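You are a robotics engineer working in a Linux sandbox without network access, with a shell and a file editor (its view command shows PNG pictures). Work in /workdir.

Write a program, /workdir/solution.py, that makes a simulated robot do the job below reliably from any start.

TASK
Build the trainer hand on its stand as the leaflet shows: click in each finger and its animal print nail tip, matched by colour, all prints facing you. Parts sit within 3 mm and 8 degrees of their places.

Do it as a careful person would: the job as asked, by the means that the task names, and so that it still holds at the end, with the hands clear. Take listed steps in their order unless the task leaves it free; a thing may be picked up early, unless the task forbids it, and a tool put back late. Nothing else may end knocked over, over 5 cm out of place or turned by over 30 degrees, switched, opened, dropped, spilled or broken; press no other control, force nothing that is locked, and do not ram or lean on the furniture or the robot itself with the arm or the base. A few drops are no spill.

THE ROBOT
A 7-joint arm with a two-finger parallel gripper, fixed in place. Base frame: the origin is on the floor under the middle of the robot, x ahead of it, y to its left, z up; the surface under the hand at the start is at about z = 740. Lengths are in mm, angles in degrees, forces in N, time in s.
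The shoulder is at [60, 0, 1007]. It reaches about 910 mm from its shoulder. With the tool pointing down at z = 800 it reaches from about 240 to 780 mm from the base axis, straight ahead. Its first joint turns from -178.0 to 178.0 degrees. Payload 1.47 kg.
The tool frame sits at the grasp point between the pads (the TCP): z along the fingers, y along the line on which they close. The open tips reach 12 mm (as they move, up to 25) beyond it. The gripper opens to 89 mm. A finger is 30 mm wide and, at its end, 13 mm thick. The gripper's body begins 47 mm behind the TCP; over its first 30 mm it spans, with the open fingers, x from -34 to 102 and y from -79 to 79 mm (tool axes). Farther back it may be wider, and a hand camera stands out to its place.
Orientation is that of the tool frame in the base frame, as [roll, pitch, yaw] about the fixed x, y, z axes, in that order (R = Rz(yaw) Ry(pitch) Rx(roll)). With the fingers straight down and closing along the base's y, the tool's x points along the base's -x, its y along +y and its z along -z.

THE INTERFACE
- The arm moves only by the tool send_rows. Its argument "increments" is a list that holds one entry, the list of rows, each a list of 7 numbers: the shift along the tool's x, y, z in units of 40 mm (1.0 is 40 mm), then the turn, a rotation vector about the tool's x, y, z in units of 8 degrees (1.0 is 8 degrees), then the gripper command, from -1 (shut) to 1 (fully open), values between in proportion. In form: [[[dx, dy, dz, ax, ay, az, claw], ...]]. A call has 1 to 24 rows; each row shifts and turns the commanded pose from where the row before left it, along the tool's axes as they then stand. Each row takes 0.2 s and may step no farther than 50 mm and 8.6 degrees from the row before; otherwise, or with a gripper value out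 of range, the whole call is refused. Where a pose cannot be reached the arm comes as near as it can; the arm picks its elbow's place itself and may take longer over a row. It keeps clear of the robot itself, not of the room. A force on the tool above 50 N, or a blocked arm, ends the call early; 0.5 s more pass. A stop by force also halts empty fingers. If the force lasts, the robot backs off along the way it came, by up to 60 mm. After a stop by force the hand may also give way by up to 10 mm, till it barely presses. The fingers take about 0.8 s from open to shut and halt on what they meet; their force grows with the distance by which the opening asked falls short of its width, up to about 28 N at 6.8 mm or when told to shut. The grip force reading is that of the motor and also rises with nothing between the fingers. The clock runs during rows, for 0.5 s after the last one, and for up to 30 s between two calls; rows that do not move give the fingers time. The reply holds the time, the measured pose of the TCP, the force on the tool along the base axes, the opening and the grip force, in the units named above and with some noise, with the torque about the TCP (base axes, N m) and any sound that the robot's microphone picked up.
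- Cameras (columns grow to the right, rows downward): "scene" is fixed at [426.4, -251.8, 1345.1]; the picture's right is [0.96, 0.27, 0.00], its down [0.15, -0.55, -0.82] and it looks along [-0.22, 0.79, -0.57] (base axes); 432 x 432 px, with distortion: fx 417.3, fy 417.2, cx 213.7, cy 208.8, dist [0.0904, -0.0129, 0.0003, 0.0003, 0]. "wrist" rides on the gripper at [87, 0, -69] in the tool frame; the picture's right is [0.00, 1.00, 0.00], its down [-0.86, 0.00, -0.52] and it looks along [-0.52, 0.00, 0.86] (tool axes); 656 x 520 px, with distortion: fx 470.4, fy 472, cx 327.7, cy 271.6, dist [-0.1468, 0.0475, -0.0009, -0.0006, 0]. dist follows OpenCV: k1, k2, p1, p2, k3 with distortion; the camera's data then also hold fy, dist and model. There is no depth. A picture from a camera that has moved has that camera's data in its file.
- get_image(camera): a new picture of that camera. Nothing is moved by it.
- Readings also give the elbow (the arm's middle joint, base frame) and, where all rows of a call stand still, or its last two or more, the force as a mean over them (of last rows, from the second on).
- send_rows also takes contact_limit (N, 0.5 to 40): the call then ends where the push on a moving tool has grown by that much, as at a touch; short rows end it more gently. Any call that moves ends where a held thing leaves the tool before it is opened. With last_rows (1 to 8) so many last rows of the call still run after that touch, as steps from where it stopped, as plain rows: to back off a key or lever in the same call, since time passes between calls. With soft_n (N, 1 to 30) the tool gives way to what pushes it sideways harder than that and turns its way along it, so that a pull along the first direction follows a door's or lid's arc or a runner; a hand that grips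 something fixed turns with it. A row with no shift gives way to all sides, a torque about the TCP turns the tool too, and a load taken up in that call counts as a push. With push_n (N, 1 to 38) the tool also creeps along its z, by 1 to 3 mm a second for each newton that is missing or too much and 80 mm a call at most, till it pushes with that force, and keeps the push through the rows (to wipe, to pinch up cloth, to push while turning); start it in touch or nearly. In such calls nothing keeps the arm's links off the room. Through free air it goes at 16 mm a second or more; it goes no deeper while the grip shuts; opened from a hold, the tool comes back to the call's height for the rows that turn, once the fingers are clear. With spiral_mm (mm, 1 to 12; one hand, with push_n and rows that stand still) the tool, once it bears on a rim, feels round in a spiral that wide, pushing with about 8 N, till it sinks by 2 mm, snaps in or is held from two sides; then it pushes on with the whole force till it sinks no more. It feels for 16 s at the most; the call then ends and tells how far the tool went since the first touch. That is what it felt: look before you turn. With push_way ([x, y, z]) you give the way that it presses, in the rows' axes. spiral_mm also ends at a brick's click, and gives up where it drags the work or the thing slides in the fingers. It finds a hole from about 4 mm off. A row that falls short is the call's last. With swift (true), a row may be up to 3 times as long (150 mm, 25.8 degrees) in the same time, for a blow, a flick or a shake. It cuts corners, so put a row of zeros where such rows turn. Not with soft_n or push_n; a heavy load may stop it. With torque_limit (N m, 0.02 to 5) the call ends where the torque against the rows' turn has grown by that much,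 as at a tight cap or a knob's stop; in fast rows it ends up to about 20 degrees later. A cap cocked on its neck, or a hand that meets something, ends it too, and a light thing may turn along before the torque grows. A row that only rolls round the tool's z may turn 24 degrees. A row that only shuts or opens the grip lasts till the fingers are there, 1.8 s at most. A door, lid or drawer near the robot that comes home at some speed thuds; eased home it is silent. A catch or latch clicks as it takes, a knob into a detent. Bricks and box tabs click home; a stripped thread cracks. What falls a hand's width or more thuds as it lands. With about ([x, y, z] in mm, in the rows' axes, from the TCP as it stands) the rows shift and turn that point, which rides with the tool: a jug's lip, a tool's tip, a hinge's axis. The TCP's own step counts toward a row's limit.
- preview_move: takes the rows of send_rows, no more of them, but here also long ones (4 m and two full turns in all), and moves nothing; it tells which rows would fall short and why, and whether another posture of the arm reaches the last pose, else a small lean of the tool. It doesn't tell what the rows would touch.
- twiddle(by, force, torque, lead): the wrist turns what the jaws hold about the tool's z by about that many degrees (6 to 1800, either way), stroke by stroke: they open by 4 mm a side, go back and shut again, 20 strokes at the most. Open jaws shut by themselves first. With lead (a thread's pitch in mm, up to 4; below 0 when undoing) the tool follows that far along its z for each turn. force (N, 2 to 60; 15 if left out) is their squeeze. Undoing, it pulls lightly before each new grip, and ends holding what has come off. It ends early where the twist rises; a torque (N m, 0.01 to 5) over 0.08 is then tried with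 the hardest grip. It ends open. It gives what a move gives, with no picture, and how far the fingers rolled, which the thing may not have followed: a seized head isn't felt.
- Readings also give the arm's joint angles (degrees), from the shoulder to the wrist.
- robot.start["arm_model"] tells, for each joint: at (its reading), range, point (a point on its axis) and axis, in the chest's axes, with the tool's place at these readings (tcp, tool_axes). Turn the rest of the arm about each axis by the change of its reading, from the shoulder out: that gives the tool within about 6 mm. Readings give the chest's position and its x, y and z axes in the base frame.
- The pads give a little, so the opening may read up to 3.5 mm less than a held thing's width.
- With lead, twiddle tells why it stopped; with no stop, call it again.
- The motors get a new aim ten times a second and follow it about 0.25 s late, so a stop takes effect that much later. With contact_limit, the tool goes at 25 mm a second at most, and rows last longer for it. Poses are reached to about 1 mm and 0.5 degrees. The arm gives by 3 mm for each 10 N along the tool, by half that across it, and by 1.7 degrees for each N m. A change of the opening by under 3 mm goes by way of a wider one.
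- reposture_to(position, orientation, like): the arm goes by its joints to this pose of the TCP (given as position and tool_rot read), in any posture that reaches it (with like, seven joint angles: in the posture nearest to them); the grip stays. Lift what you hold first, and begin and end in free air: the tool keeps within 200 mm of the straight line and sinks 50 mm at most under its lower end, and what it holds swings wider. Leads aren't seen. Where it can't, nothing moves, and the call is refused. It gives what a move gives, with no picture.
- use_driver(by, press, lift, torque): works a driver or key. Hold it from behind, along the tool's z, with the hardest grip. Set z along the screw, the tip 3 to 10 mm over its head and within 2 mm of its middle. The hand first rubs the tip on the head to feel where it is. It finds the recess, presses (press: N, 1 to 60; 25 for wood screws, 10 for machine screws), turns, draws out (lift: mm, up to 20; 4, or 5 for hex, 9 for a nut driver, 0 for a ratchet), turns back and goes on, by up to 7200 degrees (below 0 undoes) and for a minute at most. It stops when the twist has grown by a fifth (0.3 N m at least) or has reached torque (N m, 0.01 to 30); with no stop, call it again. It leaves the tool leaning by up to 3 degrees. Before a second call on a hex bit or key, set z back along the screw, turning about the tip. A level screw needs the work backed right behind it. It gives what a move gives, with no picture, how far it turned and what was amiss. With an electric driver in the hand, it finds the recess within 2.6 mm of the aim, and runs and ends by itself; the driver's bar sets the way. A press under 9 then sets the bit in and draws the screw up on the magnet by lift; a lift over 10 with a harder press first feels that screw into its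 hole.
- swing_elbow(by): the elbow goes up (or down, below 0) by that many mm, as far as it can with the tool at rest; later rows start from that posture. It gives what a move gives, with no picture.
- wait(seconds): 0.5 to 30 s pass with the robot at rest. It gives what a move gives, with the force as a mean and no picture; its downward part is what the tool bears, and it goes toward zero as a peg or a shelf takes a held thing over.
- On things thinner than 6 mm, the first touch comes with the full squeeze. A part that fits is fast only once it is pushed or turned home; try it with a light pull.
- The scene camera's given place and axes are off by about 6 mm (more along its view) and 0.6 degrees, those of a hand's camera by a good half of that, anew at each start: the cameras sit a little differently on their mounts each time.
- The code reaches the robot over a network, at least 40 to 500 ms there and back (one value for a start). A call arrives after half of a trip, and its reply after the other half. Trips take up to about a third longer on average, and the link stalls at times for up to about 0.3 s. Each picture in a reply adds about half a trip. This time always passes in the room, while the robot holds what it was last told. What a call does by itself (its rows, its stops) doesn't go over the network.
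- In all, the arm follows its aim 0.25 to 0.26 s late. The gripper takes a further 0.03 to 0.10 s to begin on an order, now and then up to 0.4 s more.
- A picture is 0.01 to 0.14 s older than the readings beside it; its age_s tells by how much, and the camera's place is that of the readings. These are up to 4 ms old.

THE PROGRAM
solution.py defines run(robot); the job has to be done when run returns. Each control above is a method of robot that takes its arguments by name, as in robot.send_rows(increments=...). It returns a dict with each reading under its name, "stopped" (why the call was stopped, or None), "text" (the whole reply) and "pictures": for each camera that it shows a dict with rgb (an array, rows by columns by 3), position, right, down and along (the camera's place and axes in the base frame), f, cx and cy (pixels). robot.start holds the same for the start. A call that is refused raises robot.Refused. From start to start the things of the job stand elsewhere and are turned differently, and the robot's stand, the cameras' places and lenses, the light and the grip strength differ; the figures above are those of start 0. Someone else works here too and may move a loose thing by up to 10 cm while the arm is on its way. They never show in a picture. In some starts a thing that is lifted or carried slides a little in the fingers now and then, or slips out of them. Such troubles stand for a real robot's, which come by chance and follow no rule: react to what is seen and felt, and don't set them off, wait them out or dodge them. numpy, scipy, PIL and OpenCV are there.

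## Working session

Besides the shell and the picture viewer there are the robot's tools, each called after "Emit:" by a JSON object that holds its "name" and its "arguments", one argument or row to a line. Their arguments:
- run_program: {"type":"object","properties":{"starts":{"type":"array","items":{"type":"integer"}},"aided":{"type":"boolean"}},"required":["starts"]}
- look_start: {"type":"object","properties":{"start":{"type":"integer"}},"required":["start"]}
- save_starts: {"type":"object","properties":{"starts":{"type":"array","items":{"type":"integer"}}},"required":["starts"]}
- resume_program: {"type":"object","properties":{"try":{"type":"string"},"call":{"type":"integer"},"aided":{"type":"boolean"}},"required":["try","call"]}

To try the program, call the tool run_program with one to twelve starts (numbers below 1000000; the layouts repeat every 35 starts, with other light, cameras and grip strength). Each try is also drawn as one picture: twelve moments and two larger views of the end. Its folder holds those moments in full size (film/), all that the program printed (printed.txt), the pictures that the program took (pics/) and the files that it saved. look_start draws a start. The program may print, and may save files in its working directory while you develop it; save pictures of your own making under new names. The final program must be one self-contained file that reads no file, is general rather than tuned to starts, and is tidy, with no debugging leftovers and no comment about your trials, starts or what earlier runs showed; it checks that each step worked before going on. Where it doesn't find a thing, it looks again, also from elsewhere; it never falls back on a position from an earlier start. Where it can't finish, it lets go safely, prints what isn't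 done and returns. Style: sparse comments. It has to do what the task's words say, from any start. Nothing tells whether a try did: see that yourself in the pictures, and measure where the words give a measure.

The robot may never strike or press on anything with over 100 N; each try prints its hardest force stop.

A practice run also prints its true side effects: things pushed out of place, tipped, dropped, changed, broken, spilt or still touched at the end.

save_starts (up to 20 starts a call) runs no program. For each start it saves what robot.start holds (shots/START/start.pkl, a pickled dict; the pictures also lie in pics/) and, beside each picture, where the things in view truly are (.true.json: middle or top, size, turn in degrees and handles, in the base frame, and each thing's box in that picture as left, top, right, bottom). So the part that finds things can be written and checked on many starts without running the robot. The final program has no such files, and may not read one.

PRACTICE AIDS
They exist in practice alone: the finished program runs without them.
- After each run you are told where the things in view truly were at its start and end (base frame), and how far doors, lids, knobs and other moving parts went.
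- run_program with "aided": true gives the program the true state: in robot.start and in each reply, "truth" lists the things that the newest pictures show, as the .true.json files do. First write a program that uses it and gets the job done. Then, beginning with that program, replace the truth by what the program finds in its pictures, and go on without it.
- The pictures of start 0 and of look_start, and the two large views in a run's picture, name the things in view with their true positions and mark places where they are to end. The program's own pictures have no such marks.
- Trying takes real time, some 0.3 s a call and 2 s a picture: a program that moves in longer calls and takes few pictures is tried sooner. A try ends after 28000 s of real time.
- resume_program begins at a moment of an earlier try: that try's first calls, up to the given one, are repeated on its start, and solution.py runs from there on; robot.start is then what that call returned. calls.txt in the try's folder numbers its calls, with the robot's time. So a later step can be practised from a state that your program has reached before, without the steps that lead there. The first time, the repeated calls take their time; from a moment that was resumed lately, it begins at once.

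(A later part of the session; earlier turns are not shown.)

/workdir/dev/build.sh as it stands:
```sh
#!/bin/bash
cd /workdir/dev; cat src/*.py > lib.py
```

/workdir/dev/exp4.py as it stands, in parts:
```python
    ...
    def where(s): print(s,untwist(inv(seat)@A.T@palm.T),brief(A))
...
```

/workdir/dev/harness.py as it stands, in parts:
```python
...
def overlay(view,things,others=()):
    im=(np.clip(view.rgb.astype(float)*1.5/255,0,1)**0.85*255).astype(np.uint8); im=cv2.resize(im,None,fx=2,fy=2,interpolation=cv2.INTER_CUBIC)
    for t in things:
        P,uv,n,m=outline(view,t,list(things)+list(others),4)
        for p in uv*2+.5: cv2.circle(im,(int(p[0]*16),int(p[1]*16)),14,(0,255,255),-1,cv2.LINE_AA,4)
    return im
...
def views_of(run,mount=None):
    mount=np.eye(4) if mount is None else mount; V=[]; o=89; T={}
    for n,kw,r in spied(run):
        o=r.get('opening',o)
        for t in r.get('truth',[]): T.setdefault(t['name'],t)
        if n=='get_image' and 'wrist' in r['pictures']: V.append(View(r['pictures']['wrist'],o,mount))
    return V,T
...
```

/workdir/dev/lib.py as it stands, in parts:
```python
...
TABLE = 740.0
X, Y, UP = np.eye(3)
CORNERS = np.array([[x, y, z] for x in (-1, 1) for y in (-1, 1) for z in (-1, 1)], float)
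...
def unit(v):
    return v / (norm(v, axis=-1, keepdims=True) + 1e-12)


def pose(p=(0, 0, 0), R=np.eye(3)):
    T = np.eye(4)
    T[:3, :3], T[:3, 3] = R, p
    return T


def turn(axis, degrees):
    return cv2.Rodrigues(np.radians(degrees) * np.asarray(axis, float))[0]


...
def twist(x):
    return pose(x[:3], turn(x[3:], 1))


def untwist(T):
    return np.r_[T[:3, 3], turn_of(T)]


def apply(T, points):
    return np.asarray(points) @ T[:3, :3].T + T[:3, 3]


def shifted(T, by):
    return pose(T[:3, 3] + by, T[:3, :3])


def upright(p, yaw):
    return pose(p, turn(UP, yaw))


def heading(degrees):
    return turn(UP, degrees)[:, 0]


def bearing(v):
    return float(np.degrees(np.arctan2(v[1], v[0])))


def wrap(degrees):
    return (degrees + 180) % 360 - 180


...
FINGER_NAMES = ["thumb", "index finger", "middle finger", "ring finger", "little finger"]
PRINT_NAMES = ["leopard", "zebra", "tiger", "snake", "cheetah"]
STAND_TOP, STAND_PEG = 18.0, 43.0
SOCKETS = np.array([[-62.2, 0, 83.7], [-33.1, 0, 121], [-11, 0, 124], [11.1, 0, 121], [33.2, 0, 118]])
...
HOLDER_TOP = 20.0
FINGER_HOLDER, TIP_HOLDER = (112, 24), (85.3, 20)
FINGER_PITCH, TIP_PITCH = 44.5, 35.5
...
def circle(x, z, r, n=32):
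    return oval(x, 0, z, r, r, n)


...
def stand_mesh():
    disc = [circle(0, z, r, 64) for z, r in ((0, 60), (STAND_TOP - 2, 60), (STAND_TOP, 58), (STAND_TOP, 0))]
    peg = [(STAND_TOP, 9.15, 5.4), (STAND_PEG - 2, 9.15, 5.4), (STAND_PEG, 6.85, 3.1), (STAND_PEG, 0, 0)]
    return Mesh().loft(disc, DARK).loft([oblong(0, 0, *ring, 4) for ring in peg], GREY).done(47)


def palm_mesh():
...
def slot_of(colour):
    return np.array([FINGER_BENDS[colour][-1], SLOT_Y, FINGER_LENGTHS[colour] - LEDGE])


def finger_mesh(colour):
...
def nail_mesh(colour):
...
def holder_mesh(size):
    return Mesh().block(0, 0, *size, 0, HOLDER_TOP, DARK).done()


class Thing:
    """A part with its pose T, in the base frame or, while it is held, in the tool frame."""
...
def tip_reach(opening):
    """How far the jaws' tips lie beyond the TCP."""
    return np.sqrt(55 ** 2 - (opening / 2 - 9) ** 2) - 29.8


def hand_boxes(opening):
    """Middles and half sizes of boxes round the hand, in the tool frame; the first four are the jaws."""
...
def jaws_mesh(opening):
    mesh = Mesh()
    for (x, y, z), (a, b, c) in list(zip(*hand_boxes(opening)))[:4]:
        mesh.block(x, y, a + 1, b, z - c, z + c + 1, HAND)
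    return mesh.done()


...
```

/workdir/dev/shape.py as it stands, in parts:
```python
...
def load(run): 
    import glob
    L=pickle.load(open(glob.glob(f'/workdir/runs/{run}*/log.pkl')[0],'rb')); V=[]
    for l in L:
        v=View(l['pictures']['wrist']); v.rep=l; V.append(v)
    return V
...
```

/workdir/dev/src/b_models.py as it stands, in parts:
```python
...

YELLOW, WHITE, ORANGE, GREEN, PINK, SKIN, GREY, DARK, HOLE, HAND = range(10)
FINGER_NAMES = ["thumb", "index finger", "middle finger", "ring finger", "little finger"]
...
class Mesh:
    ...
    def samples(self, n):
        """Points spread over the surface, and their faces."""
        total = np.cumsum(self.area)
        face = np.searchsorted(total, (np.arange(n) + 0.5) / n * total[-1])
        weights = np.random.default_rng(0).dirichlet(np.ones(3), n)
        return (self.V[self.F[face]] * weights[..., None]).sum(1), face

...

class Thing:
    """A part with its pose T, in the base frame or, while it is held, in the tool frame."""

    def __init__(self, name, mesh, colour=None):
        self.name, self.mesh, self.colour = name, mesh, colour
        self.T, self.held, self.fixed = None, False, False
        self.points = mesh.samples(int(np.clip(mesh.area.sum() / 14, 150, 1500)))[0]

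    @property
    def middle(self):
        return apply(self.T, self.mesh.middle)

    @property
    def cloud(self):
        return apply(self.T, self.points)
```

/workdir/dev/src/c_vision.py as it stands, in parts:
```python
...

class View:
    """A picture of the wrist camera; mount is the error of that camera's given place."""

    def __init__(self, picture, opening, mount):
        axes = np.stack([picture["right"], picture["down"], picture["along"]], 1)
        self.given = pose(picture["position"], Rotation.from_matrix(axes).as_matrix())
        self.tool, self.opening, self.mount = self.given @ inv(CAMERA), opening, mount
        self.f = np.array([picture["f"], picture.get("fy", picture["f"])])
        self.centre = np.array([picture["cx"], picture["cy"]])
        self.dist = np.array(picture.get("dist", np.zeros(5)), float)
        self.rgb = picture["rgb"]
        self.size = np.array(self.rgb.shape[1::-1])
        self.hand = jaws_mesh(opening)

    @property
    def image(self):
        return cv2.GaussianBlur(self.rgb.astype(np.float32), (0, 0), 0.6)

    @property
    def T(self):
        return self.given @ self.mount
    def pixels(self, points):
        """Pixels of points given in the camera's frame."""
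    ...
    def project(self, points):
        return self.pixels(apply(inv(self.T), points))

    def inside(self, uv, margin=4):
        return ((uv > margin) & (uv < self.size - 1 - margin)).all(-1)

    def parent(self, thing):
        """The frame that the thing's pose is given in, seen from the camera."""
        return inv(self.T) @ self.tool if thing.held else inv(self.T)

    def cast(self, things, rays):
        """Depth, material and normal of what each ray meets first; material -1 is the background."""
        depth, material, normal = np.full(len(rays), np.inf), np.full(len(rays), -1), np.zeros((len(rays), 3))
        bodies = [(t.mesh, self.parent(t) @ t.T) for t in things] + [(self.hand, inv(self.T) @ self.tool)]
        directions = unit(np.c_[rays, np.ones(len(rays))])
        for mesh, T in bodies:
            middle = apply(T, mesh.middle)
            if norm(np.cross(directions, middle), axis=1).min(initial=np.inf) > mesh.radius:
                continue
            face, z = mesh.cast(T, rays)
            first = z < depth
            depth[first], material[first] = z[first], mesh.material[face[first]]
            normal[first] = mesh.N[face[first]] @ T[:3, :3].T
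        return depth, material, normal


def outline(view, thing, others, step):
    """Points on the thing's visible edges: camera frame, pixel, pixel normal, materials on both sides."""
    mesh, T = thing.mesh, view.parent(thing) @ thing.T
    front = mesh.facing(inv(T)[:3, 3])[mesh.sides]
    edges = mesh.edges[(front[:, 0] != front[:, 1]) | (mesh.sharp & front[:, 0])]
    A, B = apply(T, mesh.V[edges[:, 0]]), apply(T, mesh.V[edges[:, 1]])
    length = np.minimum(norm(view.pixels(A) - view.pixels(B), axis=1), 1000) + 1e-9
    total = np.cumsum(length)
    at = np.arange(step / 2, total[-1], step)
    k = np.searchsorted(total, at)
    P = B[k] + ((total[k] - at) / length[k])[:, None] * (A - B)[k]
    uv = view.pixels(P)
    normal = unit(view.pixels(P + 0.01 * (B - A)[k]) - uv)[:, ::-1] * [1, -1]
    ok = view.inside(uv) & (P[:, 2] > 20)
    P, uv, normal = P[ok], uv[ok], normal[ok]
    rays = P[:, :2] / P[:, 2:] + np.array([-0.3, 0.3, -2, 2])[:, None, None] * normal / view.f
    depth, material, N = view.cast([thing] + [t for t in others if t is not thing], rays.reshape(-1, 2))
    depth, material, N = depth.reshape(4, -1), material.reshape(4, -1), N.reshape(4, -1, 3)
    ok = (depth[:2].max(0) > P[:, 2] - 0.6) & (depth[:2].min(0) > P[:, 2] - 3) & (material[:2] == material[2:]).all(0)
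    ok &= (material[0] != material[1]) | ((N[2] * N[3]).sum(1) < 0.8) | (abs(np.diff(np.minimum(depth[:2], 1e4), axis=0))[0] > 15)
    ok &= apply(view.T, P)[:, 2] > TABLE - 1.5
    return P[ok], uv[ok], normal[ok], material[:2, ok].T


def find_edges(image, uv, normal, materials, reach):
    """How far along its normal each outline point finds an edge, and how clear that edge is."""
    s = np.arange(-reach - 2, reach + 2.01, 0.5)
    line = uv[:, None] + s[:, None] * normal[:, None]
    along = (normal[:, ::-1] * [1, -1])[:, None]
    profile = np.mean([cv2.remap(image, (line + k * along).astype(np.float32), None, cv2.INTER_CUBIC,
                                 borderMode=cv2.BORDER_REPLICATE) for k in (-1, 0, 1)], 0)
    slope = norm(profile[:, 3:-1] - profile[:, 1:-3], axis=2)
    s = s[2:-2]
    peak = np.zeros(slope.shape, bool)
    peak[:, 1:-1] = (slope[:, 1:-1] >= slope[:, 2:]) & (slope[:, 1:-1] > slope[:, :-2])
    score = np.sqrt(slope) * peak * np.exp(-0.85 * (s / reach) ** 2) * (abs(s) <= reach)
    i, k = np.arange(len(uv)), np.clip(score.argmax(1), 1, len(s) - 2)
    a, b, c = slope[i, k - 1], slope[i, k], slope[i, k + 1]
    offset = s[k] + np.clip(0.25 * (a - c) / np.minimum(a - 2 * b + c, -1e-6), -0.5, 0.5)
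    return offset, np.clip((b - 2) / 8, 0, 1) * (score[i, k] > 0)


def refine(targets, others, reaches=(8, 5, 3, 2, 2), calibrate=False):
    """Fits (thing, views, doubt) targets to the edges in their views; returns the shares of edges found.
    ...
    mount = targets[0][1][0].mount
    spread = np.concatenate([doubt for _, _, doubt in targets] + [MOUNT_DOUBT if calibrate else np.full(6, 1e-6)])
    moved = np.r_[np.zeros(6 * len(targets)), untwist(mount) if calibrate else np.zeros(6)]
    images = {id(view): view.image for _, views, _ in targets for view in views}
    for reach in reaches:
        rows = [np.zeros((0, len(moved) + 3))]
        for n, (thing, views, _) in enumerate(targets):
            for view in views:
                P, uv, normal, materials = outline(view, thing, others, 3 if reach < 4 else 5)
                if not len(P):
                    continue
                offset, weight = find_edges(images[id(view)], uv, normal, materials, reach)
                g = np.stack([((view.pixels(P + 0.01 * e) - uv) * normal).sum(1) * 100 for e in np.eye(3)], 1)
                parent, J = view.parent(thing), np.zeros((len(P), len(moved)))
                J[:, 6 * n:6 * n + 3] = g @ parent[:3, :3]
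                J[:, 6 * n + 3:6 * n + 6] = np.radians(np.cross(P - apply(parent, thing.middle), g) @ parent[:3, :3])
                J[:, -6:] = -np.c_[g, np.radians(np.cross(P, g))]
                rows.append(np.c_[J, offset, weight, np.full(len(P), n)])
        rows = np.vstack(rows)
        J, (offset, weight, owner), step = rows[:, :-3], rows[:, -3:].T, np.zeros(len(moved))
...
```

View /tmp/a.png

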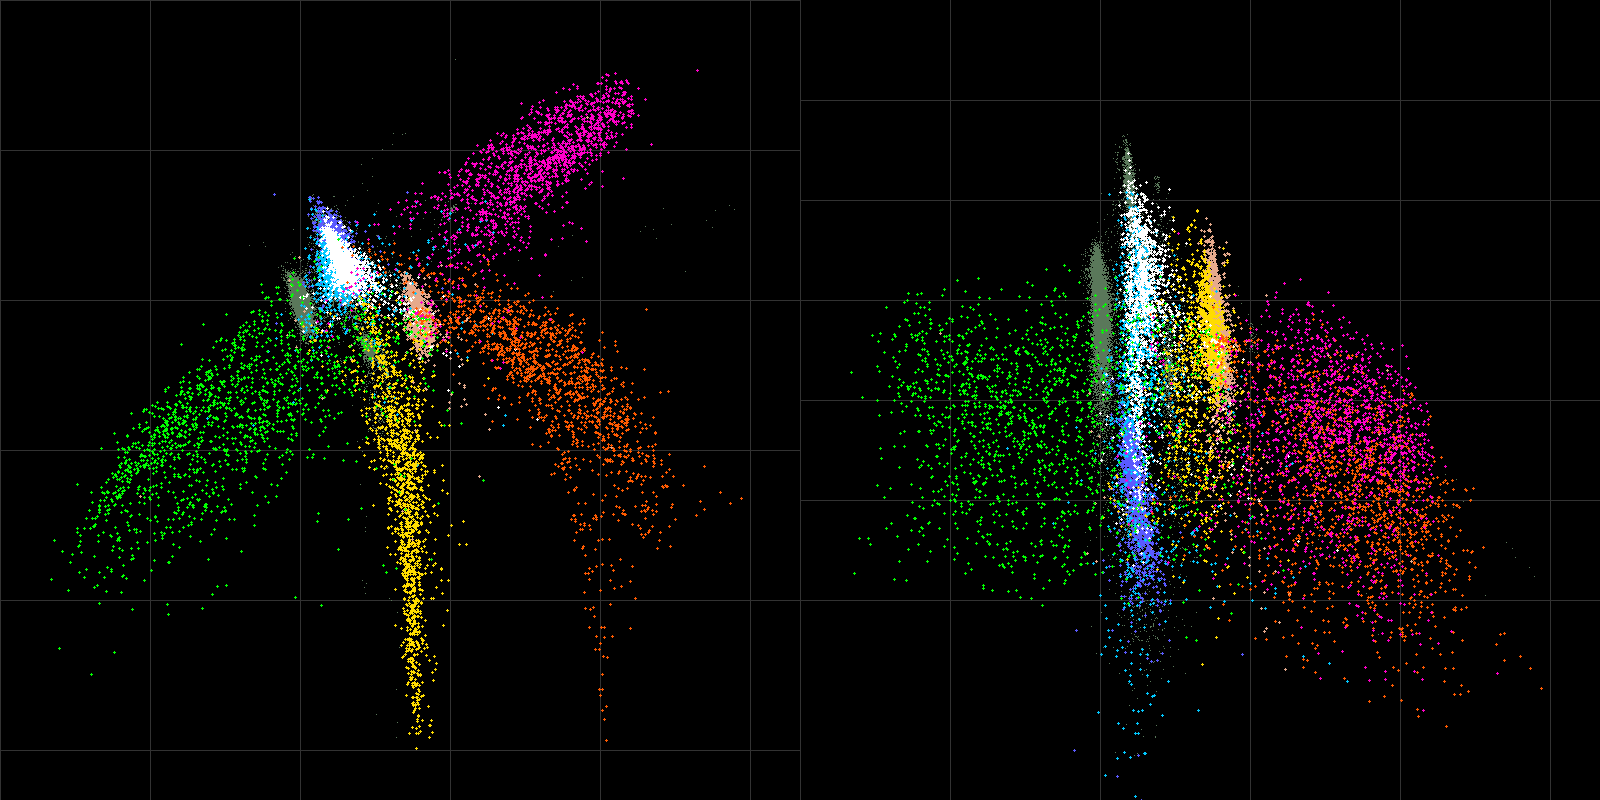

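```bash
cd /workdir/dev; python3 - <<'E'
s=open('src/b_models.py').read()
s=s.replace("YELLOW, WHITE, ORANGE, GREEN, PINK, SKIN, GREY, DARK, HOLE, HAND = range(10)","YELLOW, WHITE, ORANGE, GREEN, PINK, SKIN, GREY, DARK, HOLE, HAND, TOP, OTHER, UNKNOWN = range(13)")
i=s.index("class Thing:")
s=s[:i]+'''class Thing:
    """A part with its pose T, in the base frame or, while it is held, in the tool frame."""

    def __init__(self, name, mesh, colour=None, rolls=(), stands=True):
        self.name, self.mesh, self.colour = name, mesh, colour
        self.T, self.held, self.base, self.views = None, False, None, []
        self.points = mesh.samples(int(np.clip(mesh.area.sum() / 10, 200, 2500)))[0]
        self.main = np.bincount(mesh.material, mesh.area).argmax()
        self.rests = [np.eye(4)] * stands + [self.lying(roll) for roll in rolls]
        self.probes = self.make_probes()

    def lying(self, roll):
        centre = self.points.mean(0)
        turns = [turn(X, pitch) @ turn(UP, roll) for pitch in range(70, 111)]
        R = min(turns, key=lambda R: ((centre - self.mesh.V) @ R[2]).max())
        return pose([0, 0, -(self.mesh.V @ R[2]).min()], R)

    def make_probes(self, n=120):
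        """Points, normals and materials: of the body, of its coloured marks, and of a halo round it."""
        rng = np.random.default_rng(1)
        P, face = self.mesh.samples(6000)
        N, material = self.mesh.N[face], self.mesh.material[face]
        around = rng.uniform(P.min(0) - 25, P.max(0) + 25, (4000, 3))
        away, nearest = cKDTree(P).query(around)
        out = unit(around - P[nearest])
        halo = np.flatnonzero((away > 8) & ((out * N[nearest]).sum(1) > 0))[:2 * n]
        groups = [np.flatnonzero(material == self.main), np.flatnonzero((material < SKIN) & (material != self.main))]
        groups = [rng.permutation(g)[:n] for g in groups if len(g)]
        return [(P[g], N[g], material[g]) for g in groups] + [(P[nearest[halo]] + 3.5 * out[halo], out[halo], None)]

    @property
    def middle(self):
        return apply(self.T, self.mesh.middle)

    @property
    def cloud(self):
        return apply(self.T, self.points)

    @property
    def standing(self):
        return self.T[2, 2] > 0.9

'''
open('src/b_models.py','w').write(s)

s=open('src/c_vision.py').read()
s=s.replace('''    def __init__(self, picture, opening, mount):''','''    def __init__(self, picture, opening, mount, tint=None):''')
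s=s.replace('''        self.hand = jaws_mesh(opening)

    @property
    def image(self):
        return cv2.GaussianBlur(self.rgb.astype(np.float32), (0, 0), 0.6)
''','''        self.hand = jaws_mesh(opening)
        self.labels, self.tint = label_pixels(self.rgb, tint)

    @property
    def image(self):
        """The picture with the table's brightness at 100 and the shadows opened up."""
        return 200 * np.sqrt(cv2.GaussianBlur(self.rgb.astype(np.float32), (0, 0), 0.6) / np.exp(self.tint[2]))
''')
s=s.replace('''class View:''','''def label_pixels(rgb, tint):
    """Each pixel's material, judged against the table's colour, and that colour (log R/G, log B/G, log G)."""
    log = np.log(cv2.GaussianBlur(rgb.astype(np.float32), (0, 0), 0.8) + 3)
    F = np.dstack([log[..., 0] - log[..., 1], log[..., 2] - log[..., 1], log[..., 1]])
    some = F[::4, ::4].reshape(-1, 3)
    if tint is None:
        tint = np.median(some[some[:, 0] + 0.2 * some[:, 1] < -0.04], 0)
    for _ in range(3):
        table = some[(abs((some - tint) @ [1, 0.2, 0]) < 0.05) & (abs(some[:, 1] - tint[1]) < 0.25)]
        tint = np.median(table, 0) if len(table) > 500 else tint
    a, blue, light = np.moveaxis(F - tint, -1, 0)
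    red = a + 0.2 * blue
    neutral = (red > 0) & (red < 0.27) & (blue > -0.06)
    rules = [(TOP, (abs(red) < 0.06) & (abs(blue) < 0.22)), (GREEN, (red < -0.1) & (blue < -0.08)),
             (WHITE, neutral & (light > -0.5)), (DARK, neutral), (PINK, (red > 0.45) & (blue > 0.17)),
             (ORANGE, a > 0.54), (YELLOW, (a > 0.2) & (blue < -0.28)), (SKIN, (red > 0.27) & (blue < 0.2))]
    return np.select([hit for _, hit in rules], [label for label, _ in rules], OTHER).astype(np.uint8), tint


class View:''')
s=s.replace('''    def cast(self, things, rays):''','''    def silhouette(self, points, margin):
        mask = np.zeros(self.labels.shape, np.uint8)
        if points[:, 2].max() > 20:
            hull = cv2.convexHull(np.clip(self.pixels(points), -3000, 3000).astype(np.int32))
            cv2.fillConvexPoly(mask, hull, 1)
            cv2.polylines(mask, [hull], True, 1, 2 * margin)
        return mask > 0

    def unexplained(self, things):
        """The labels, but for those of the jaws and of the given things."""
        labels = self.labels.copy()
        for middle, half in list(zip(*hand_boxes(self.opening)))[:6]:
            labels[self.silhouette(apply(inv(self.T) @ self.tool, middle + half * CORNERS), 4)] = UNKNOWN
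        for thing in things:
            own = np.isin(self.labels, (DARK, WHITE)) if thing.main == DARK else self.labels != TOP
            labels[own & self.silhouette(apply(self.parent(thing) @ thing.T, thing.mesh.V), 2)] = UNKNOWN
        return labels

    def read(self, labels, points):
        """The labels at points given in the camera's frame."""
        uv = self.pixels(points)
        seen = self.inside(uv, 0) & (points[..., 2] > 20)
        uv = (uv * seen[..., None] + 0.5).astype(int)
        return np.where(seen, labels[uv[..., 1], uv[..., 0]], UNKNOWN)

    def cast(self, things, rays):''')
s=s.replace("np.clip((b - 2) / 8, 0, 1)","np.clip((b - 2.5) / 8, 0, 1)")
s=s.replace("def find_edges(image, uv, normal, materials, reach):","def find_edges(image, uv, normal, reach):").replace("find_edges(images[id(view)], uv, normal, materials, reach)","find_edges(images[id(view)], uv, normal, reach)")
s=s.replace("P, uv, normal, materials = outline(","P, uv, normal = outline(").replace("return P[ok], uv[ok], normal[ok], material[:2, ok].T","return P[ok], uv[ok], normal[ok]").replace("camera frame, pixel, pixel normal, materials on both sides.","in the camera's frame, as pixels, and the pixel normals.")
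s+='''def likeness(thing, poses, sights, n=1000):
    """How well the colours in (view, labels) sights bear out each of the poses, from 0 to 1."""
    score = np.ones(len(poses))
    for k, (P, N, material) in enumerate(thing.probes):
        use = np.flatnonzero(N @ poses[0, 2, :3] > -0.5)[:n if material is not None else 2 * n] if n < 100 else slice(None)
        P, N, hits, total = P[use], N[use], 0, 0
        for view, labels in sights:
            T = view.parent(thing) @ poses
            turned = T[:, :3, :3].transpose(0, 2, 1)
            points = P @ turned + T[:, None, :3, 3]
            facing = -((N @ turned) * unit(points)).sum(2)
            found = view.read(labels, points)
            seen = (found != UNKNOWN) & (abs(facing) < 0.3 if material is None else facing > 0.25)
            hits += (seen & (found != thing.main if material is None else found == material[use])).sum(1)
            total += seen.sum(1)
        share = hits / (total + 0.05 * len(P))
        score *= share if k == 0 or material is None else 0.1 + 0.9 * np.minimum(1.5 * share, 1)
    return score


def uprights(x):
    """Poses on the table for rows of x, y and yaw."""
    T = np.tile(np.eye(4), (len(x), 1, 1))
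    T[:, :3, :3] = Rotation.from_euler("z", x[:, 2:], degrees=True).as_matrix()
    T[:, :2, 3], T[:, 2, 3] = x[:, :2], TABLE
    return T


def search(thing, rest, spots, sights):
    """The best few poses of the thing in that resting pose, with its middle over one of the spots."""
    core = apply(rest, thing.points.mean(0))
    rest = shifted(rest, core * [-1, -1, 0])
    points = np.c_[spots, np.full(len(spots), TABLE + core[2])]
    found = np.array([view.read(labels, apply(inv(view.T), points)) for view, labels in sights])
    spots = spots[(found == thing.main).sum(0) > 0.4 * (found != UNKNOWN).sum(0)]
    if not len(spots):
        return []
    yaws = np.arange(0, 360, 12.0)
    x = np.c_[np.repeat(spots, len(yaws), 0), np.tile(yaws, len(spots))]
    for n, keep in ((8, 3000), (30, 150), (1000, 150)):
        parts = np.array_split(x, len(x) // 5000 + 1)
        score = np.concatenate([likeness(thing, uprights(part) @ rest, sights, n) for part in parts])
        x = x[np.argsort(-score)[:keep]]
    best = []
    while len(x) and len(best) < 3:
        top, x = x[0], x[(norm(x[:, :2] - x[0, :2], axis=1) > 15) | (abs(wrap(x[:, 2] - x[0, 2])) > 40)]
        for step in (2, 1, 1, 0.5):
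            near = top + (np.mgrid[-1:2, -1:2, -1:2].reshape(3, -1).T * [step, step, 2.5 * step])
            top = near[likeness(thing, uprights(near) @ rest, sights).argmax()]
        best.append(uprights(top[None])[0] @ rest)
    return best


'''
open('src/c_vision.py','w').write(s)
s=open('harness.py').read()
s=s.replace("P,uv,n,m=outline","P,uv,n=outline")
s=s.replace("V.append(View(r['pictures']['wrist'],o,mount))","V.append(View(r['pictures']['wrist'],o,mount,V[-1].tint if V else None))")
open('harness.py','w').write(s)
E
./build.sh; cat > /tmp/m1.py <<'E'
from harness import *
col=np.array([(255,220,0),(255,255,255),(255,90,0),(0,255,0),(255,0,200),(230,170,140),(0,200,255),(50,50,120),(150,0,0),(120,120,120),(70,110,70),(0,160,160),(0,0,0)],np.uint8)
rows=[]
for s in (35,41,51):
    V,T=views_of('014_start%d'%s)
    rows.append(np.hstack([col[v.unexplained([])][::-1,::-1] for v in (V[0],V[1],V[3])]))
cv2.imwrite('/tmp/a.png',np.vstack(rows)[...,::-1])
E
/tmp/py /tmp/m1.py
```

```text
(no output)
```

View /tmp/a.png

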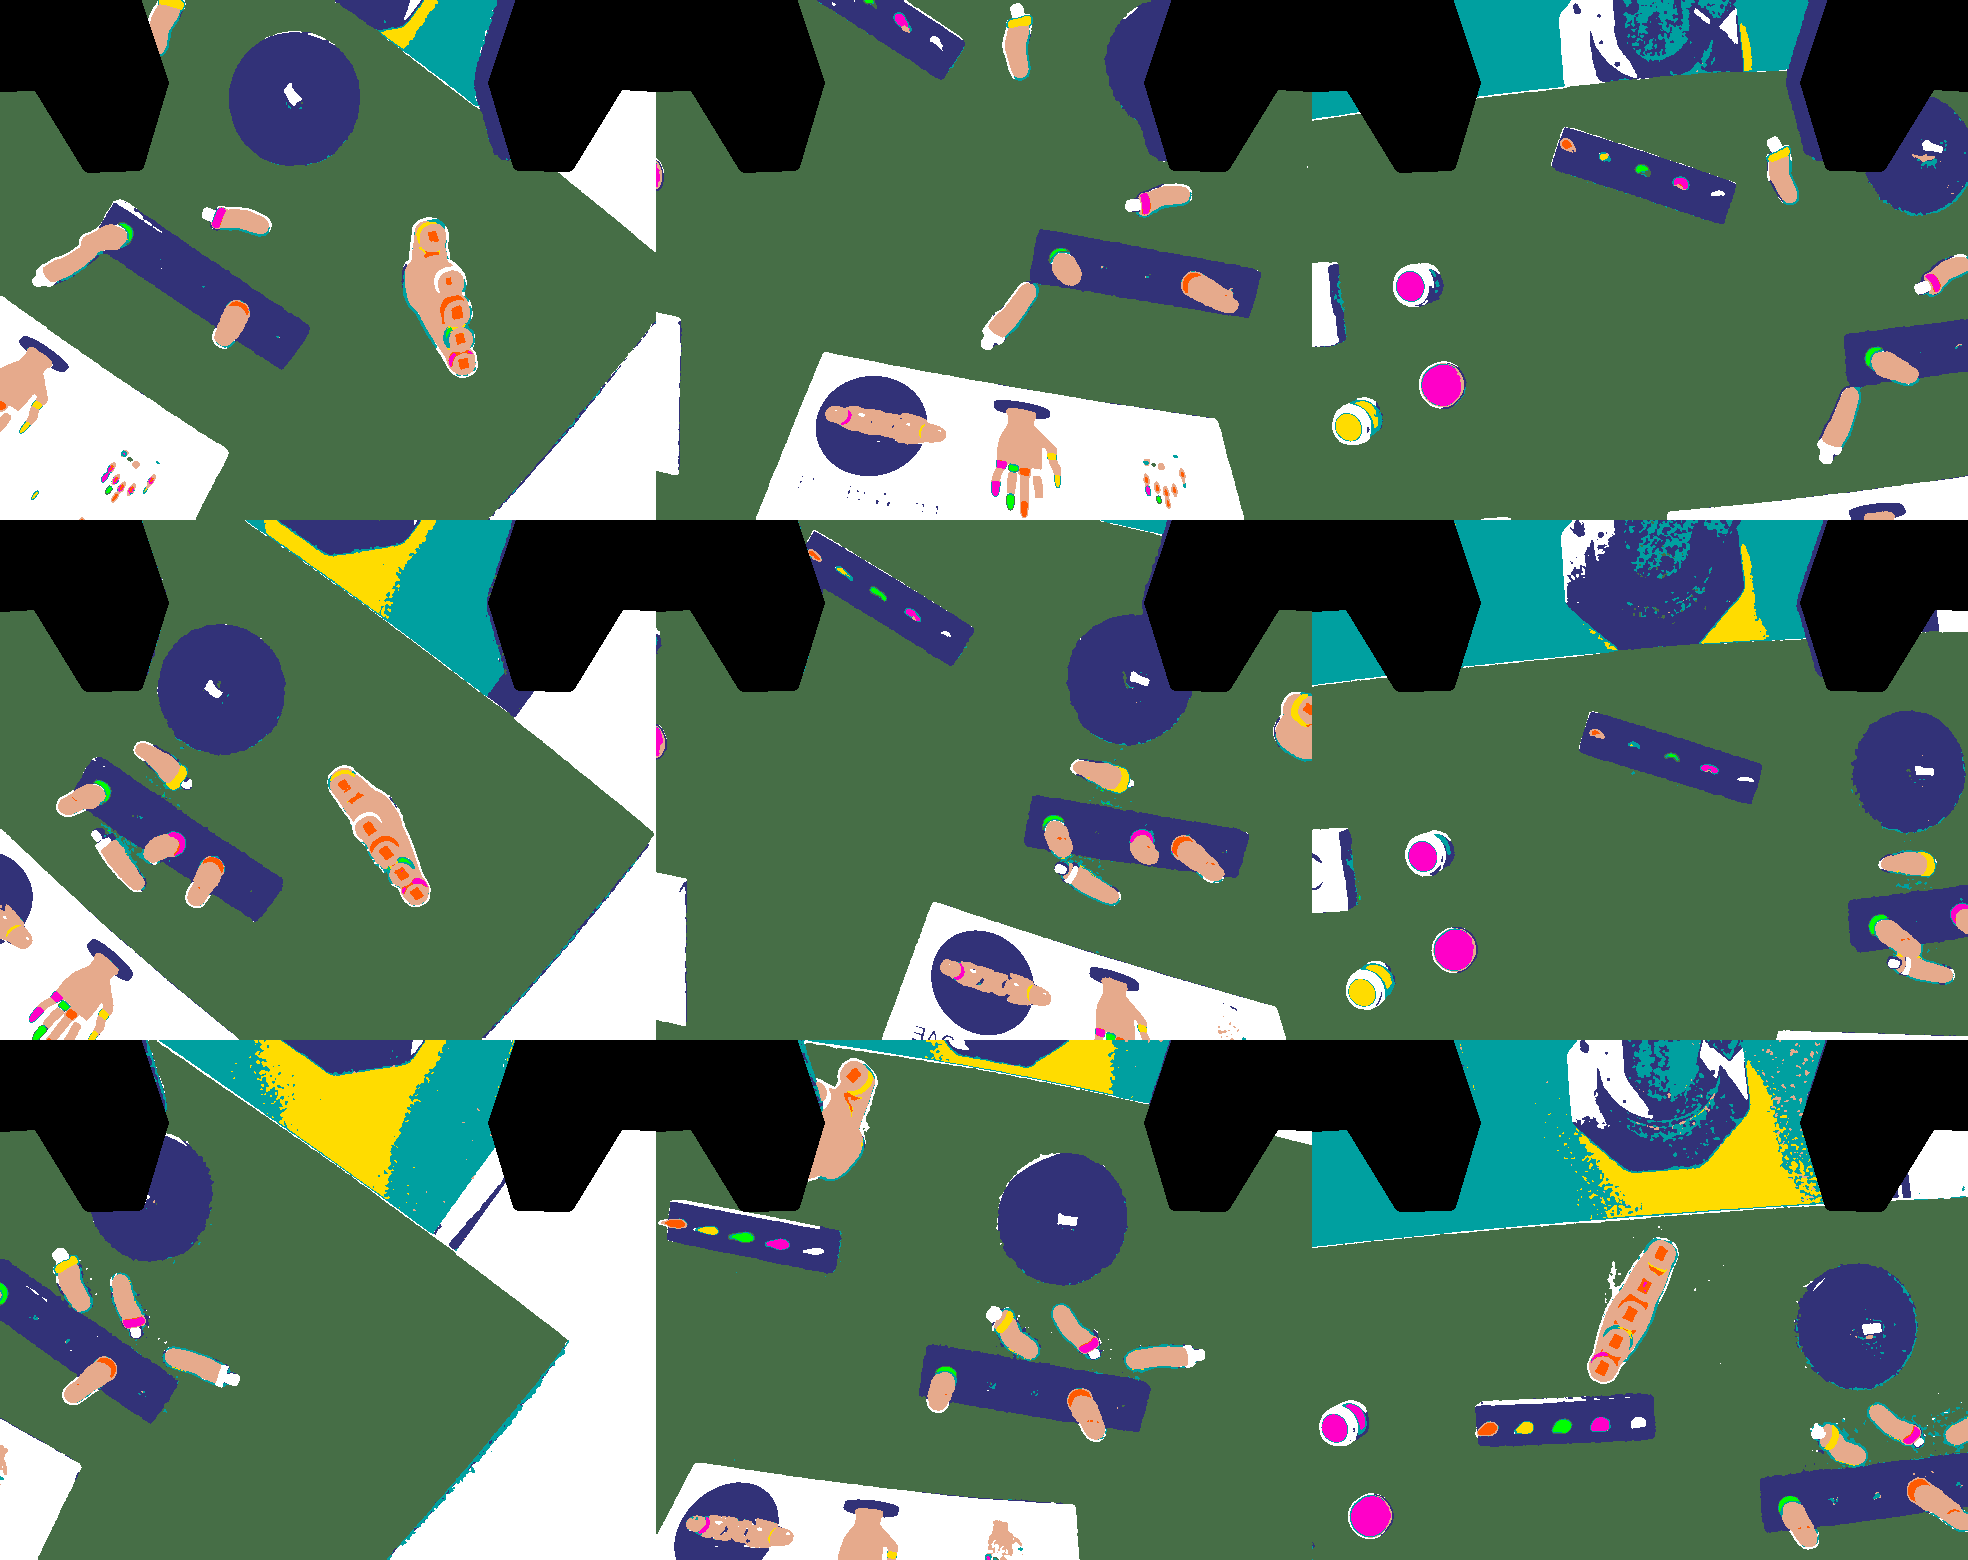

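```bash
cd /workdir/dev; cat > src/e_bench.py <<'E'
# ---------------------------------------------------------------- what is on the table

ON_TABLE = np.array([3, 3, 0.4, 0.15, 0.15, 4])
IN_SEAT = np.array([1, 1, 0.5, 2, 2, 4])
LOOSE = np.array([3, 3, 1.5, 8, 8, 8])
CELL = 5.0


class Bench:
    def __init__(self):
        self.stand = Thing("stand", stand_mesh())
        self.finger_holder = Thing("finger holder", holder_mesh(FINGER_HOLDER))
        self.tip_holder = Thing("tip holder", holder_mesh(TIP_HOLDER))
        self.palm = Thing("palm", palm_mesh(), rolls=(0, 90, 180, 270))
        self.fingers = [Thing(name, finger_mesh(c), c, range(0, 360, 60), False) for c, name in enumerate(FINGER_NAMES)]
        self.nails = [Thing(name + " nail tip", nail_mesh(c), c, (0, 180), False) for c, name in enumerate(PRINT_NAMES)]
        white_last = [YELLOW, ORANGE, GREEN, PINK, WHITE]
        self.things = [self.stand, self.finger_holder, self.tip_holder, self.palm]
        self.things += [self.fingers[c] for c in white_last] + [self.nails[c] for c in white_last]
        self.room = np.zeros((0, 3))

    def known(self, *but):
        return [t for t in self.things if t.T is not None and t not in but]

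    def cloud(self, *but):
        return np.vstack([self.room] + [t.cloud for t in self.known(*but) if not t.held])

    def home(self, part):
        """What the part belongs on, and its pose there in that thing's frame."""
        if part is self.palm:
            return self.stand, pose([0, 0, STAND_TOP])
        if part in self.fingers:
            return self.palm, pose(SOCKETS[part.colour])
        return self.fingers[part.colour], pose(slot_of(part.colour))

    def seats(self, part):
        """The (base, pose in it) seats that the part may stand in."""
        if part.main == DARK:
            return []
        seats = [self.home(part)]
        if part is self.palm:
            seats += [(self.stand, upright([0, 0, STAND_TOP], 180))]
        else:
            holder, pitch = (self.finger_holder, FINGER_PITCH) if part in self.fingers else (self.tip_holder, TIP_PITCH)
            seats += [(holder, upright([k * pitch, 0, HOLDER_TOP], yaw)) for yaw in (0, 180) for k in range(-2, 3)]
        return [(base, seat) for base, seat in seats if base.T is not None and not base.held]

    def riders(self, base):
        direct = [t for t in self.known() if t.base is base]
        return direct + [rider for t in direct for rider in self.riders(t)]

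    def doubt(self, thing):
        return IN_SEAT if thing.base else ON_TABLE if thing.T[2, 2] > 0.999 else LOOSE

    def sights(self, thing, views):
        others = self.known(thing, *self.riders(thing))
        return [(view, view.unexplained(others)) for view in views]

    def locate(self, thing, views, spots):
        """Looks for the thing in its seats and over the spots; True if it is found."""
        thing.T, thing.base, thing.views = None, None, []
        sights = self.sights(thing, views)
        options = [(base, base.T @ seat) for base, seat in self.seats(thing)]
        options += [(None, T) for rest in thing.rests for T in search(thing, rest, spots, sights)]
        if not options:
            return False
        scores = likeness(thing, np.array([T for _, T in options]), sights)
        fits = []
        for k in [k for k in np.argsort(-scores)[:5] if scores[k] > max(0.12, 0.7 * scores.max())]:
            thing.base, thing.T = options[k]
            for spin in range(0, 180, 30) if thing is self.stand else [0]:
                thing.T = options[k][1] @ upright([0, 0, 0], spin)
                share = refine([(thing, views, self.doubt(thing))], self.known(), (5, 3, 2))[0]
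                fits.append((share, likeness(thing, thing.T[None], sights)[0], thing.base, thing.T))
        share, score, base, T = max(fits, key=lambda fit: fit[0] * fit[1], default=(0, 0, None, None))
        self.fits = sorted([(round(f[0], 2), round(f[1], 2), round(bearing(f[3][:, 0]))) for f in fits])[::-1]
        found = share * score > 0.12
        thing.T, thing.base, thing.views = (T, base, list(views)) if found else (None, None, [])
        return found

    def calibrate(self):
        targets = [(t, t.views, self.doubt(t)) for t in self.known() if t.views and t not in self.nails]
        return refine(targets, self.known(), (4, 3, 2, 2), calibrate=True)


def ground(sights, xy):
    """Which of the places show bare table in some view, and which show something else in any."""
    points = np.c_[xy.reshape(-1, 2), np.full(xy.size // 2, TABLE)]
    found = np.array([view.read(labels, apply(inv(view.T), points)) for view, labels in sights])
    return (found == TOP).any(0).reshape(xy.shape[:-1]), (found != UNKNOWN).any(0).reshape(xy.shape[:-1])


class Table:
    """The table's top as a grid: rows go from the front edge to the back, columns to the left."""

    def __init__(self, views):
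        sights = [(view, view.unexplained([])) for view in views]
        xy = np.moveaxis(np.mgrid[-400:1100:CELL, -300:1200:CELL], 0, -1)
        hull = cv2.convexHull(xy[self.largest(ground(sights, xy)[0])].astype(np.float32))[:, 0]
        sides = np.roll(hull, -1, 0) - hull
        front = sides[np.argmin(hull[:, 0] * sides[:, 1] - hull[:, 1] * sides[:, 0])]
        self.yaw = wrap(bearing(front))
        self.back, self.left = heading(self.yaw + 90)[:2], heading(self.yaw + 180)[:2]
        depth, side = np.mgrid[(hull @ self.back).min():1050:CELL, -700:(hull @ self.left).max():CELL]
        self.xy = depth[..., None] * self.back + side[..., None] * self.left
        self.bare = self.largest(ground(sights, self.xy)[0])
        self.spots = self.xy[cv2.distanceTransform((~self.bare).astype(np.uint8), cv2.DIST_L2, 5) * CELL < 70]

    @staticmethod
    def largest(mask):
        mask = cv2.morphologyEx(mask.astype(np.uint8), cv2.MORPH_OPEN, np.ones((3, 3)))
        _, labels, stats, _ = cv2.connectedComponentsWithStats(mask)
        return labels == 1 + stats[1:, cv2.CC_STAT_AREA].argmax() if len(stats) > 1 else labels < 0

    def obstacles(self, views, things):
        """Points on all that is not kit: it rises behind the last bare place, and a wall ends the table."""
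        bare, seen = ground([(view, view.unexplained(things)) for view in views], self.xy)
        in_view = ground([(view, view.unexplained([])) for view in views], self.xy)[1]
        kit = cKDTree(np.vstack([t.cloud[:, :2] for t in things])).query(self.xy, distance_upper_bound=12)[0] < 12
        taken = ~(bare | kit | (in_view & ~seen))
        taken[:4] = False
        taken = cv2.morphologyEx(taken.astype(np.uint8), cv2.MORPH_OPEN, np.ones((3, 3))) > 0
        rows = np.arange(len(taken))[:, None]
        height = np.minimum(20 + 1.5 * CELL * (rows - np.maximum.accumulate(rows * ~taken)), 270)
        some = np.zeros_like(taken)
        some[::2, ::2] = True
        some &= taken & (norm(self.xy, axis=2) < 1050) & (self.xy[..., 1] > -100)
        rim = some & (cv2.erode(taken.astype(np.uint8), np.ones((5, 5))) == 0)
        points = [np.c_[self.xy[some], TABLE + height[some]]]
        points += [np.c_[self.xy[rim & (height > z)], np.full((rim & (height > z)).sum(), TABLE + z)] for z in range(5, 270, 15)]
        wall = self.xy[0, -1] + np.arange(-300, 700, 25)[:, None] * self.back
        return np.vstack(points + [np.c_[wall, np.full(len(wall), TABLE + z)] for z in range(10, 700, 25)])


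E
./build.sh; cat > /tmp/d1.py <<'E'
from harness import *
import glob,os
L=pickle.load(open('/workdir/dev/labels.pkl','rb'))
runs=[r for r in L if len(sys.argv)<2 or any(r.endswith('start'+a) for a in sys.argv[1:])]
for run in runs:
    t0=time.time(); V,T=views_of(run+'/../'+run); V=V[:5 if run[2]=='4' else 3]
    B=Bench(); tab=Table(V); print(run,'table',round(tab.yaw,1),len(tab.spots),'%.1fs'%(time.time()-t0))
    for t in B.things:
        t0=time.time(); ok=B.locate(t,V,tab.spots)
        Tt=[v for k,v in L[run][1].items() if k.endswith(t.name)]
        e=untwist(inv(Tt[0])@t.T).round(0).astype(int).tolist() if ok and Tt else None
        print('  %-18s'%t.name,e,'%.1fs'%(time.time()-t0),[tuple(float(x) for x in f) for f in B.fits[:4]])
        if t is B.fingers[1]: B.calibrate()
    print(untwist(V[0].mount),L[run][0])
E
/tmp/py /tmp/d1.py 35 41
```

```text
014_start35 table -45.0 27951 0.7s
  stand              [-6, -5, 0, 0, 0, -163] 3.8s [(0.54, 0.71, -47.0), (0.53, 0.7, 75.0), (0.53, 0.68, -166.0), (0.53, 0.67, -78.0)]
  finger holder      [6, 0, 0, 0, 0, 0] 1.9s [(0.58, 0.72, -45.0), (0.34, 0.6, 114.0), (0.33, 0.68, -69.0)]
  tip holder         [2, 3, 0, 0, 0, 0] 1.7s [(0.72, 0.72, -69.0), (0.71, 0.71, 111.0), (0.57, 0.69, 111.0)]
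  palm               [-5, -8, -1, 0, 0, 0] 9.0s [(0.63, 0.44, 92.0)]
  thumb              [-5, -1, 0, 3, 1, 1] 9.5s [(0.7, 0.77, 160.0), (0.5, 0.73, 175.0), (0.49, 0.64, -41.0), (0.48, 0.56, -57.0)]
  middle finger      [9, -13, -9, -85, -43, 42] 8.5s [(0.52, 0.57, 9.0), (0.47, 0.63, 4.0), (0.43, 0.65, -162.0), (0.37, 0.55, -171.0)]
  ring finger        [12, -14, -8, -8, -100, -51] 9.3s [(0.47, 0.47, 176.0), (0.38, 0.43, -170.0), (0.37, 0.36, -165.0), (0.36, 0.49, 2.0)]
  little finger      [0, -5, -5, -10, 2, 4] 7.5s [(0.65, 0.66, -120.0), (0.55, 0.67, -137.0), (0.55, 0.65, -124.0), (0.47, 0.67, 105.0)]
  index finger       [4, 0, 0, -7, 4, 116] 7.9s [(0.67, 0.64, -61.0), (0.6, 0.73, 104.0), (0.57, 0.68, 108.0), (0.56, 0.7, -68.0)]
  leopard nail tip   [181, 323, -18, -86, -32, 31] 1.0s [(0.39, 0.7, -29.0), (0.35, 0.66, -150.0), (0.32, 0.67, -46.0), (0.31, 0.68, 174.0)]
  tiger nail tip     [218, 387, -18, 89, 14, 14] 1.0s [(0.67, 0.45, 155.0), (0.6, 0.53, -51.0), (0.59, 0.53, 144.0), (0.57, 0.41, -59.0)]
  snake nail tip     None 0.8s [(0.0, 0.37, -100.0), (0.0, 0.32, 98.0), (0.0, 0.32, -56.0), (0.0, 0.27, 112.0)]
  cheetah nail tip   [227, 163, -18, -89, -19, 19] 1.8s [(0.36, 0.68, -45.0), (0.36, 0.68, -129.0), (0.29, 0.66, -170.0), (0.24, 0.64, -167.0)]
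  zebra nail tip     [111, 382, -18, 75, -62, -62] 7.9s [(0.53, 0.61, -149.0), (0.32, 0.52, 171.0), (0.31, 0.6, -30.0), (0.3, 0.58, -93.0)]
[-0.5   0.   -5.23  0.09 -0.18  0.24] [-3.55 -0.95 -5.02 -0.09 -0.17  0.06]
014_start41 table -45.4 28174 0.6s
  stand              [-1, 2, 1, 0, 0, -173] 3.8s [(0.69, 0.68, -62.0), (0.66, 0.72, 179.0), (0.66, 0.72, -121.0), (0.65, 0.74, -59.0)]
  finger holder      [271, -179, 0, 0, 0, -23] 1.9s [(0.4, 0.66, -68.0), (0.34, 0.68, 117.0), (0.34, 0.68, -63.0)]
  tip holder         [-295, 67, 0, 0, 0, -156] 1.8s [(0.51, 0.54, 137.0), (0.25, 0.52, -63.0), (0.25, 0.5, 120.0)]
  palm               [-9, 1, 0, 0, 0, 0] 8.5s [(0.64, 0.35, 115.0), (0.25, 0.16, -79.0)]
  thumb              [7, -1, 6, -29, -46, 33] 9.1s [(0.59, 0.74, 81.0), (0.59, 0.6, 46.0), (0.57, 0.71, 175.0), (0.53, 0.56, -153.0)]
  middle finger      [11, -10, -8, -106, -1, -88] 7.4s [(0.39, 0.44, -100.0), (0.3, 0.55, -53.0), (0.29, 0.48, -33.0), (0.28, 0.55, -47.0)]
  ring finger        [6, -19, -9, -97, 14, 78] 6.9s [(0.47, 0.34, -5.0), (0.39, 0.44, 0.0), (0.37, 0.42, 10.0), (0.32, 0.43, -165.0)]
  little finger      [19, -12, -9, -19, -108, -56] 6.8s [(0.5, 0.42, 154.0), (0.49, 0.23, -49.0), (0.48, 0.28, 154.0), (0.43, 0.33, 4.0)]
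  index finger       [2, -2, -3, 3, 0, -62] 6.9s [(0.69, 0.58, -152.0), (0.68, 0.69, -146.0), (0.6, 0.61, 12.0), (0.57, 0.61, -146.0)]
  leopard nail tip   [209, 317, -18, 57, -86, -87] 1.2s [(0.46, 0.66, -25.0), (0.43, 0.74, 180.0), (0.43, 0.61, 120.0), (0.41, 0.7, 172.0)]
  tiger nail tip     [249, 349, -18, 72, 70, 68] 1.2s [(0.73, 0.46, -40.0), (0.7, 0.52, 22.0), (0.58, 0.5, -21.0), (0.52, 0.55, 147.0)]
  snake nail tip     [20, 17, -18, 89, -17, -17] 1.1s [(0.23, 0.63, -88.0), (0.07, 0.6, 105.0), (0.0, 0.67, -142.0), (0.0, 0.62, -2.0)]
  cheetah nail tip   [246, 148, -18, -88, -21, 21] 1.8s [(0.47, 0.68, -40.0), (0.37, 0.7, 59.0), (0.36, 0.69, -122.0), (0.32, 0.71, 172.0)]
  zebra nail tip     [256, 138, -18, 62, 78, 79] 6.0s [(0.6, 0.63, 36.0), (0.56, 0.59, -138.0), (0.43, 0.57, -77.0), (0.39, 0.55, -72.0)]
[-0.15  1.88 -6.36  0.28 -0.09  0.28] [ 1.42 -0.52 -7.63  0.18 -0.35  0.19]
```

```bash
cd /workdir/dev; cat > /tmp/j1.py <<'E'
from harness import *
L=pickle.load(open('/workdir/dev/labels.pkl','rb'))
ims=[]
for run in ('014_start36','014_start66','014_start47'):
    V,T=views_of(run,twist(L[run][0])); v=V[2]
    im=np.clip((v.image-60)*2.6,0,255).astype(np.uint8); im=cv2.resize(im,None,fx=3,fy=3,interpolation=cv2.INTER_CUBIC)
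    y,z=v.opening/2,tip_reach(v.opening)
    for s in(-1,1):
        for a,b in (([15,y,z],[-15,y,z]),([15,y,z],[15,y,z-50]),([-15,y,z],[-15,y,z-50]),([15,y+13,z],[15,y+13,z-40]),([15,y,z],[15,y+13,z])):
            P=np.linspace(a,b,12)*[1,s,1]
            for p in v.project(apply(v.tool,P))*3+1: cv2.circle(im,(int(p[0]),int(p[1])),2,(255,255,0),-1)
    ims.append(np.hstack([im[1020:,:600],im[1020:,-600:]]))
cv2.imwrite('/tmp/a.png',np.vstack(ims)[...,::-1])
E
/tmp/py /tmp/j1.py
```

```text
(no output)
```

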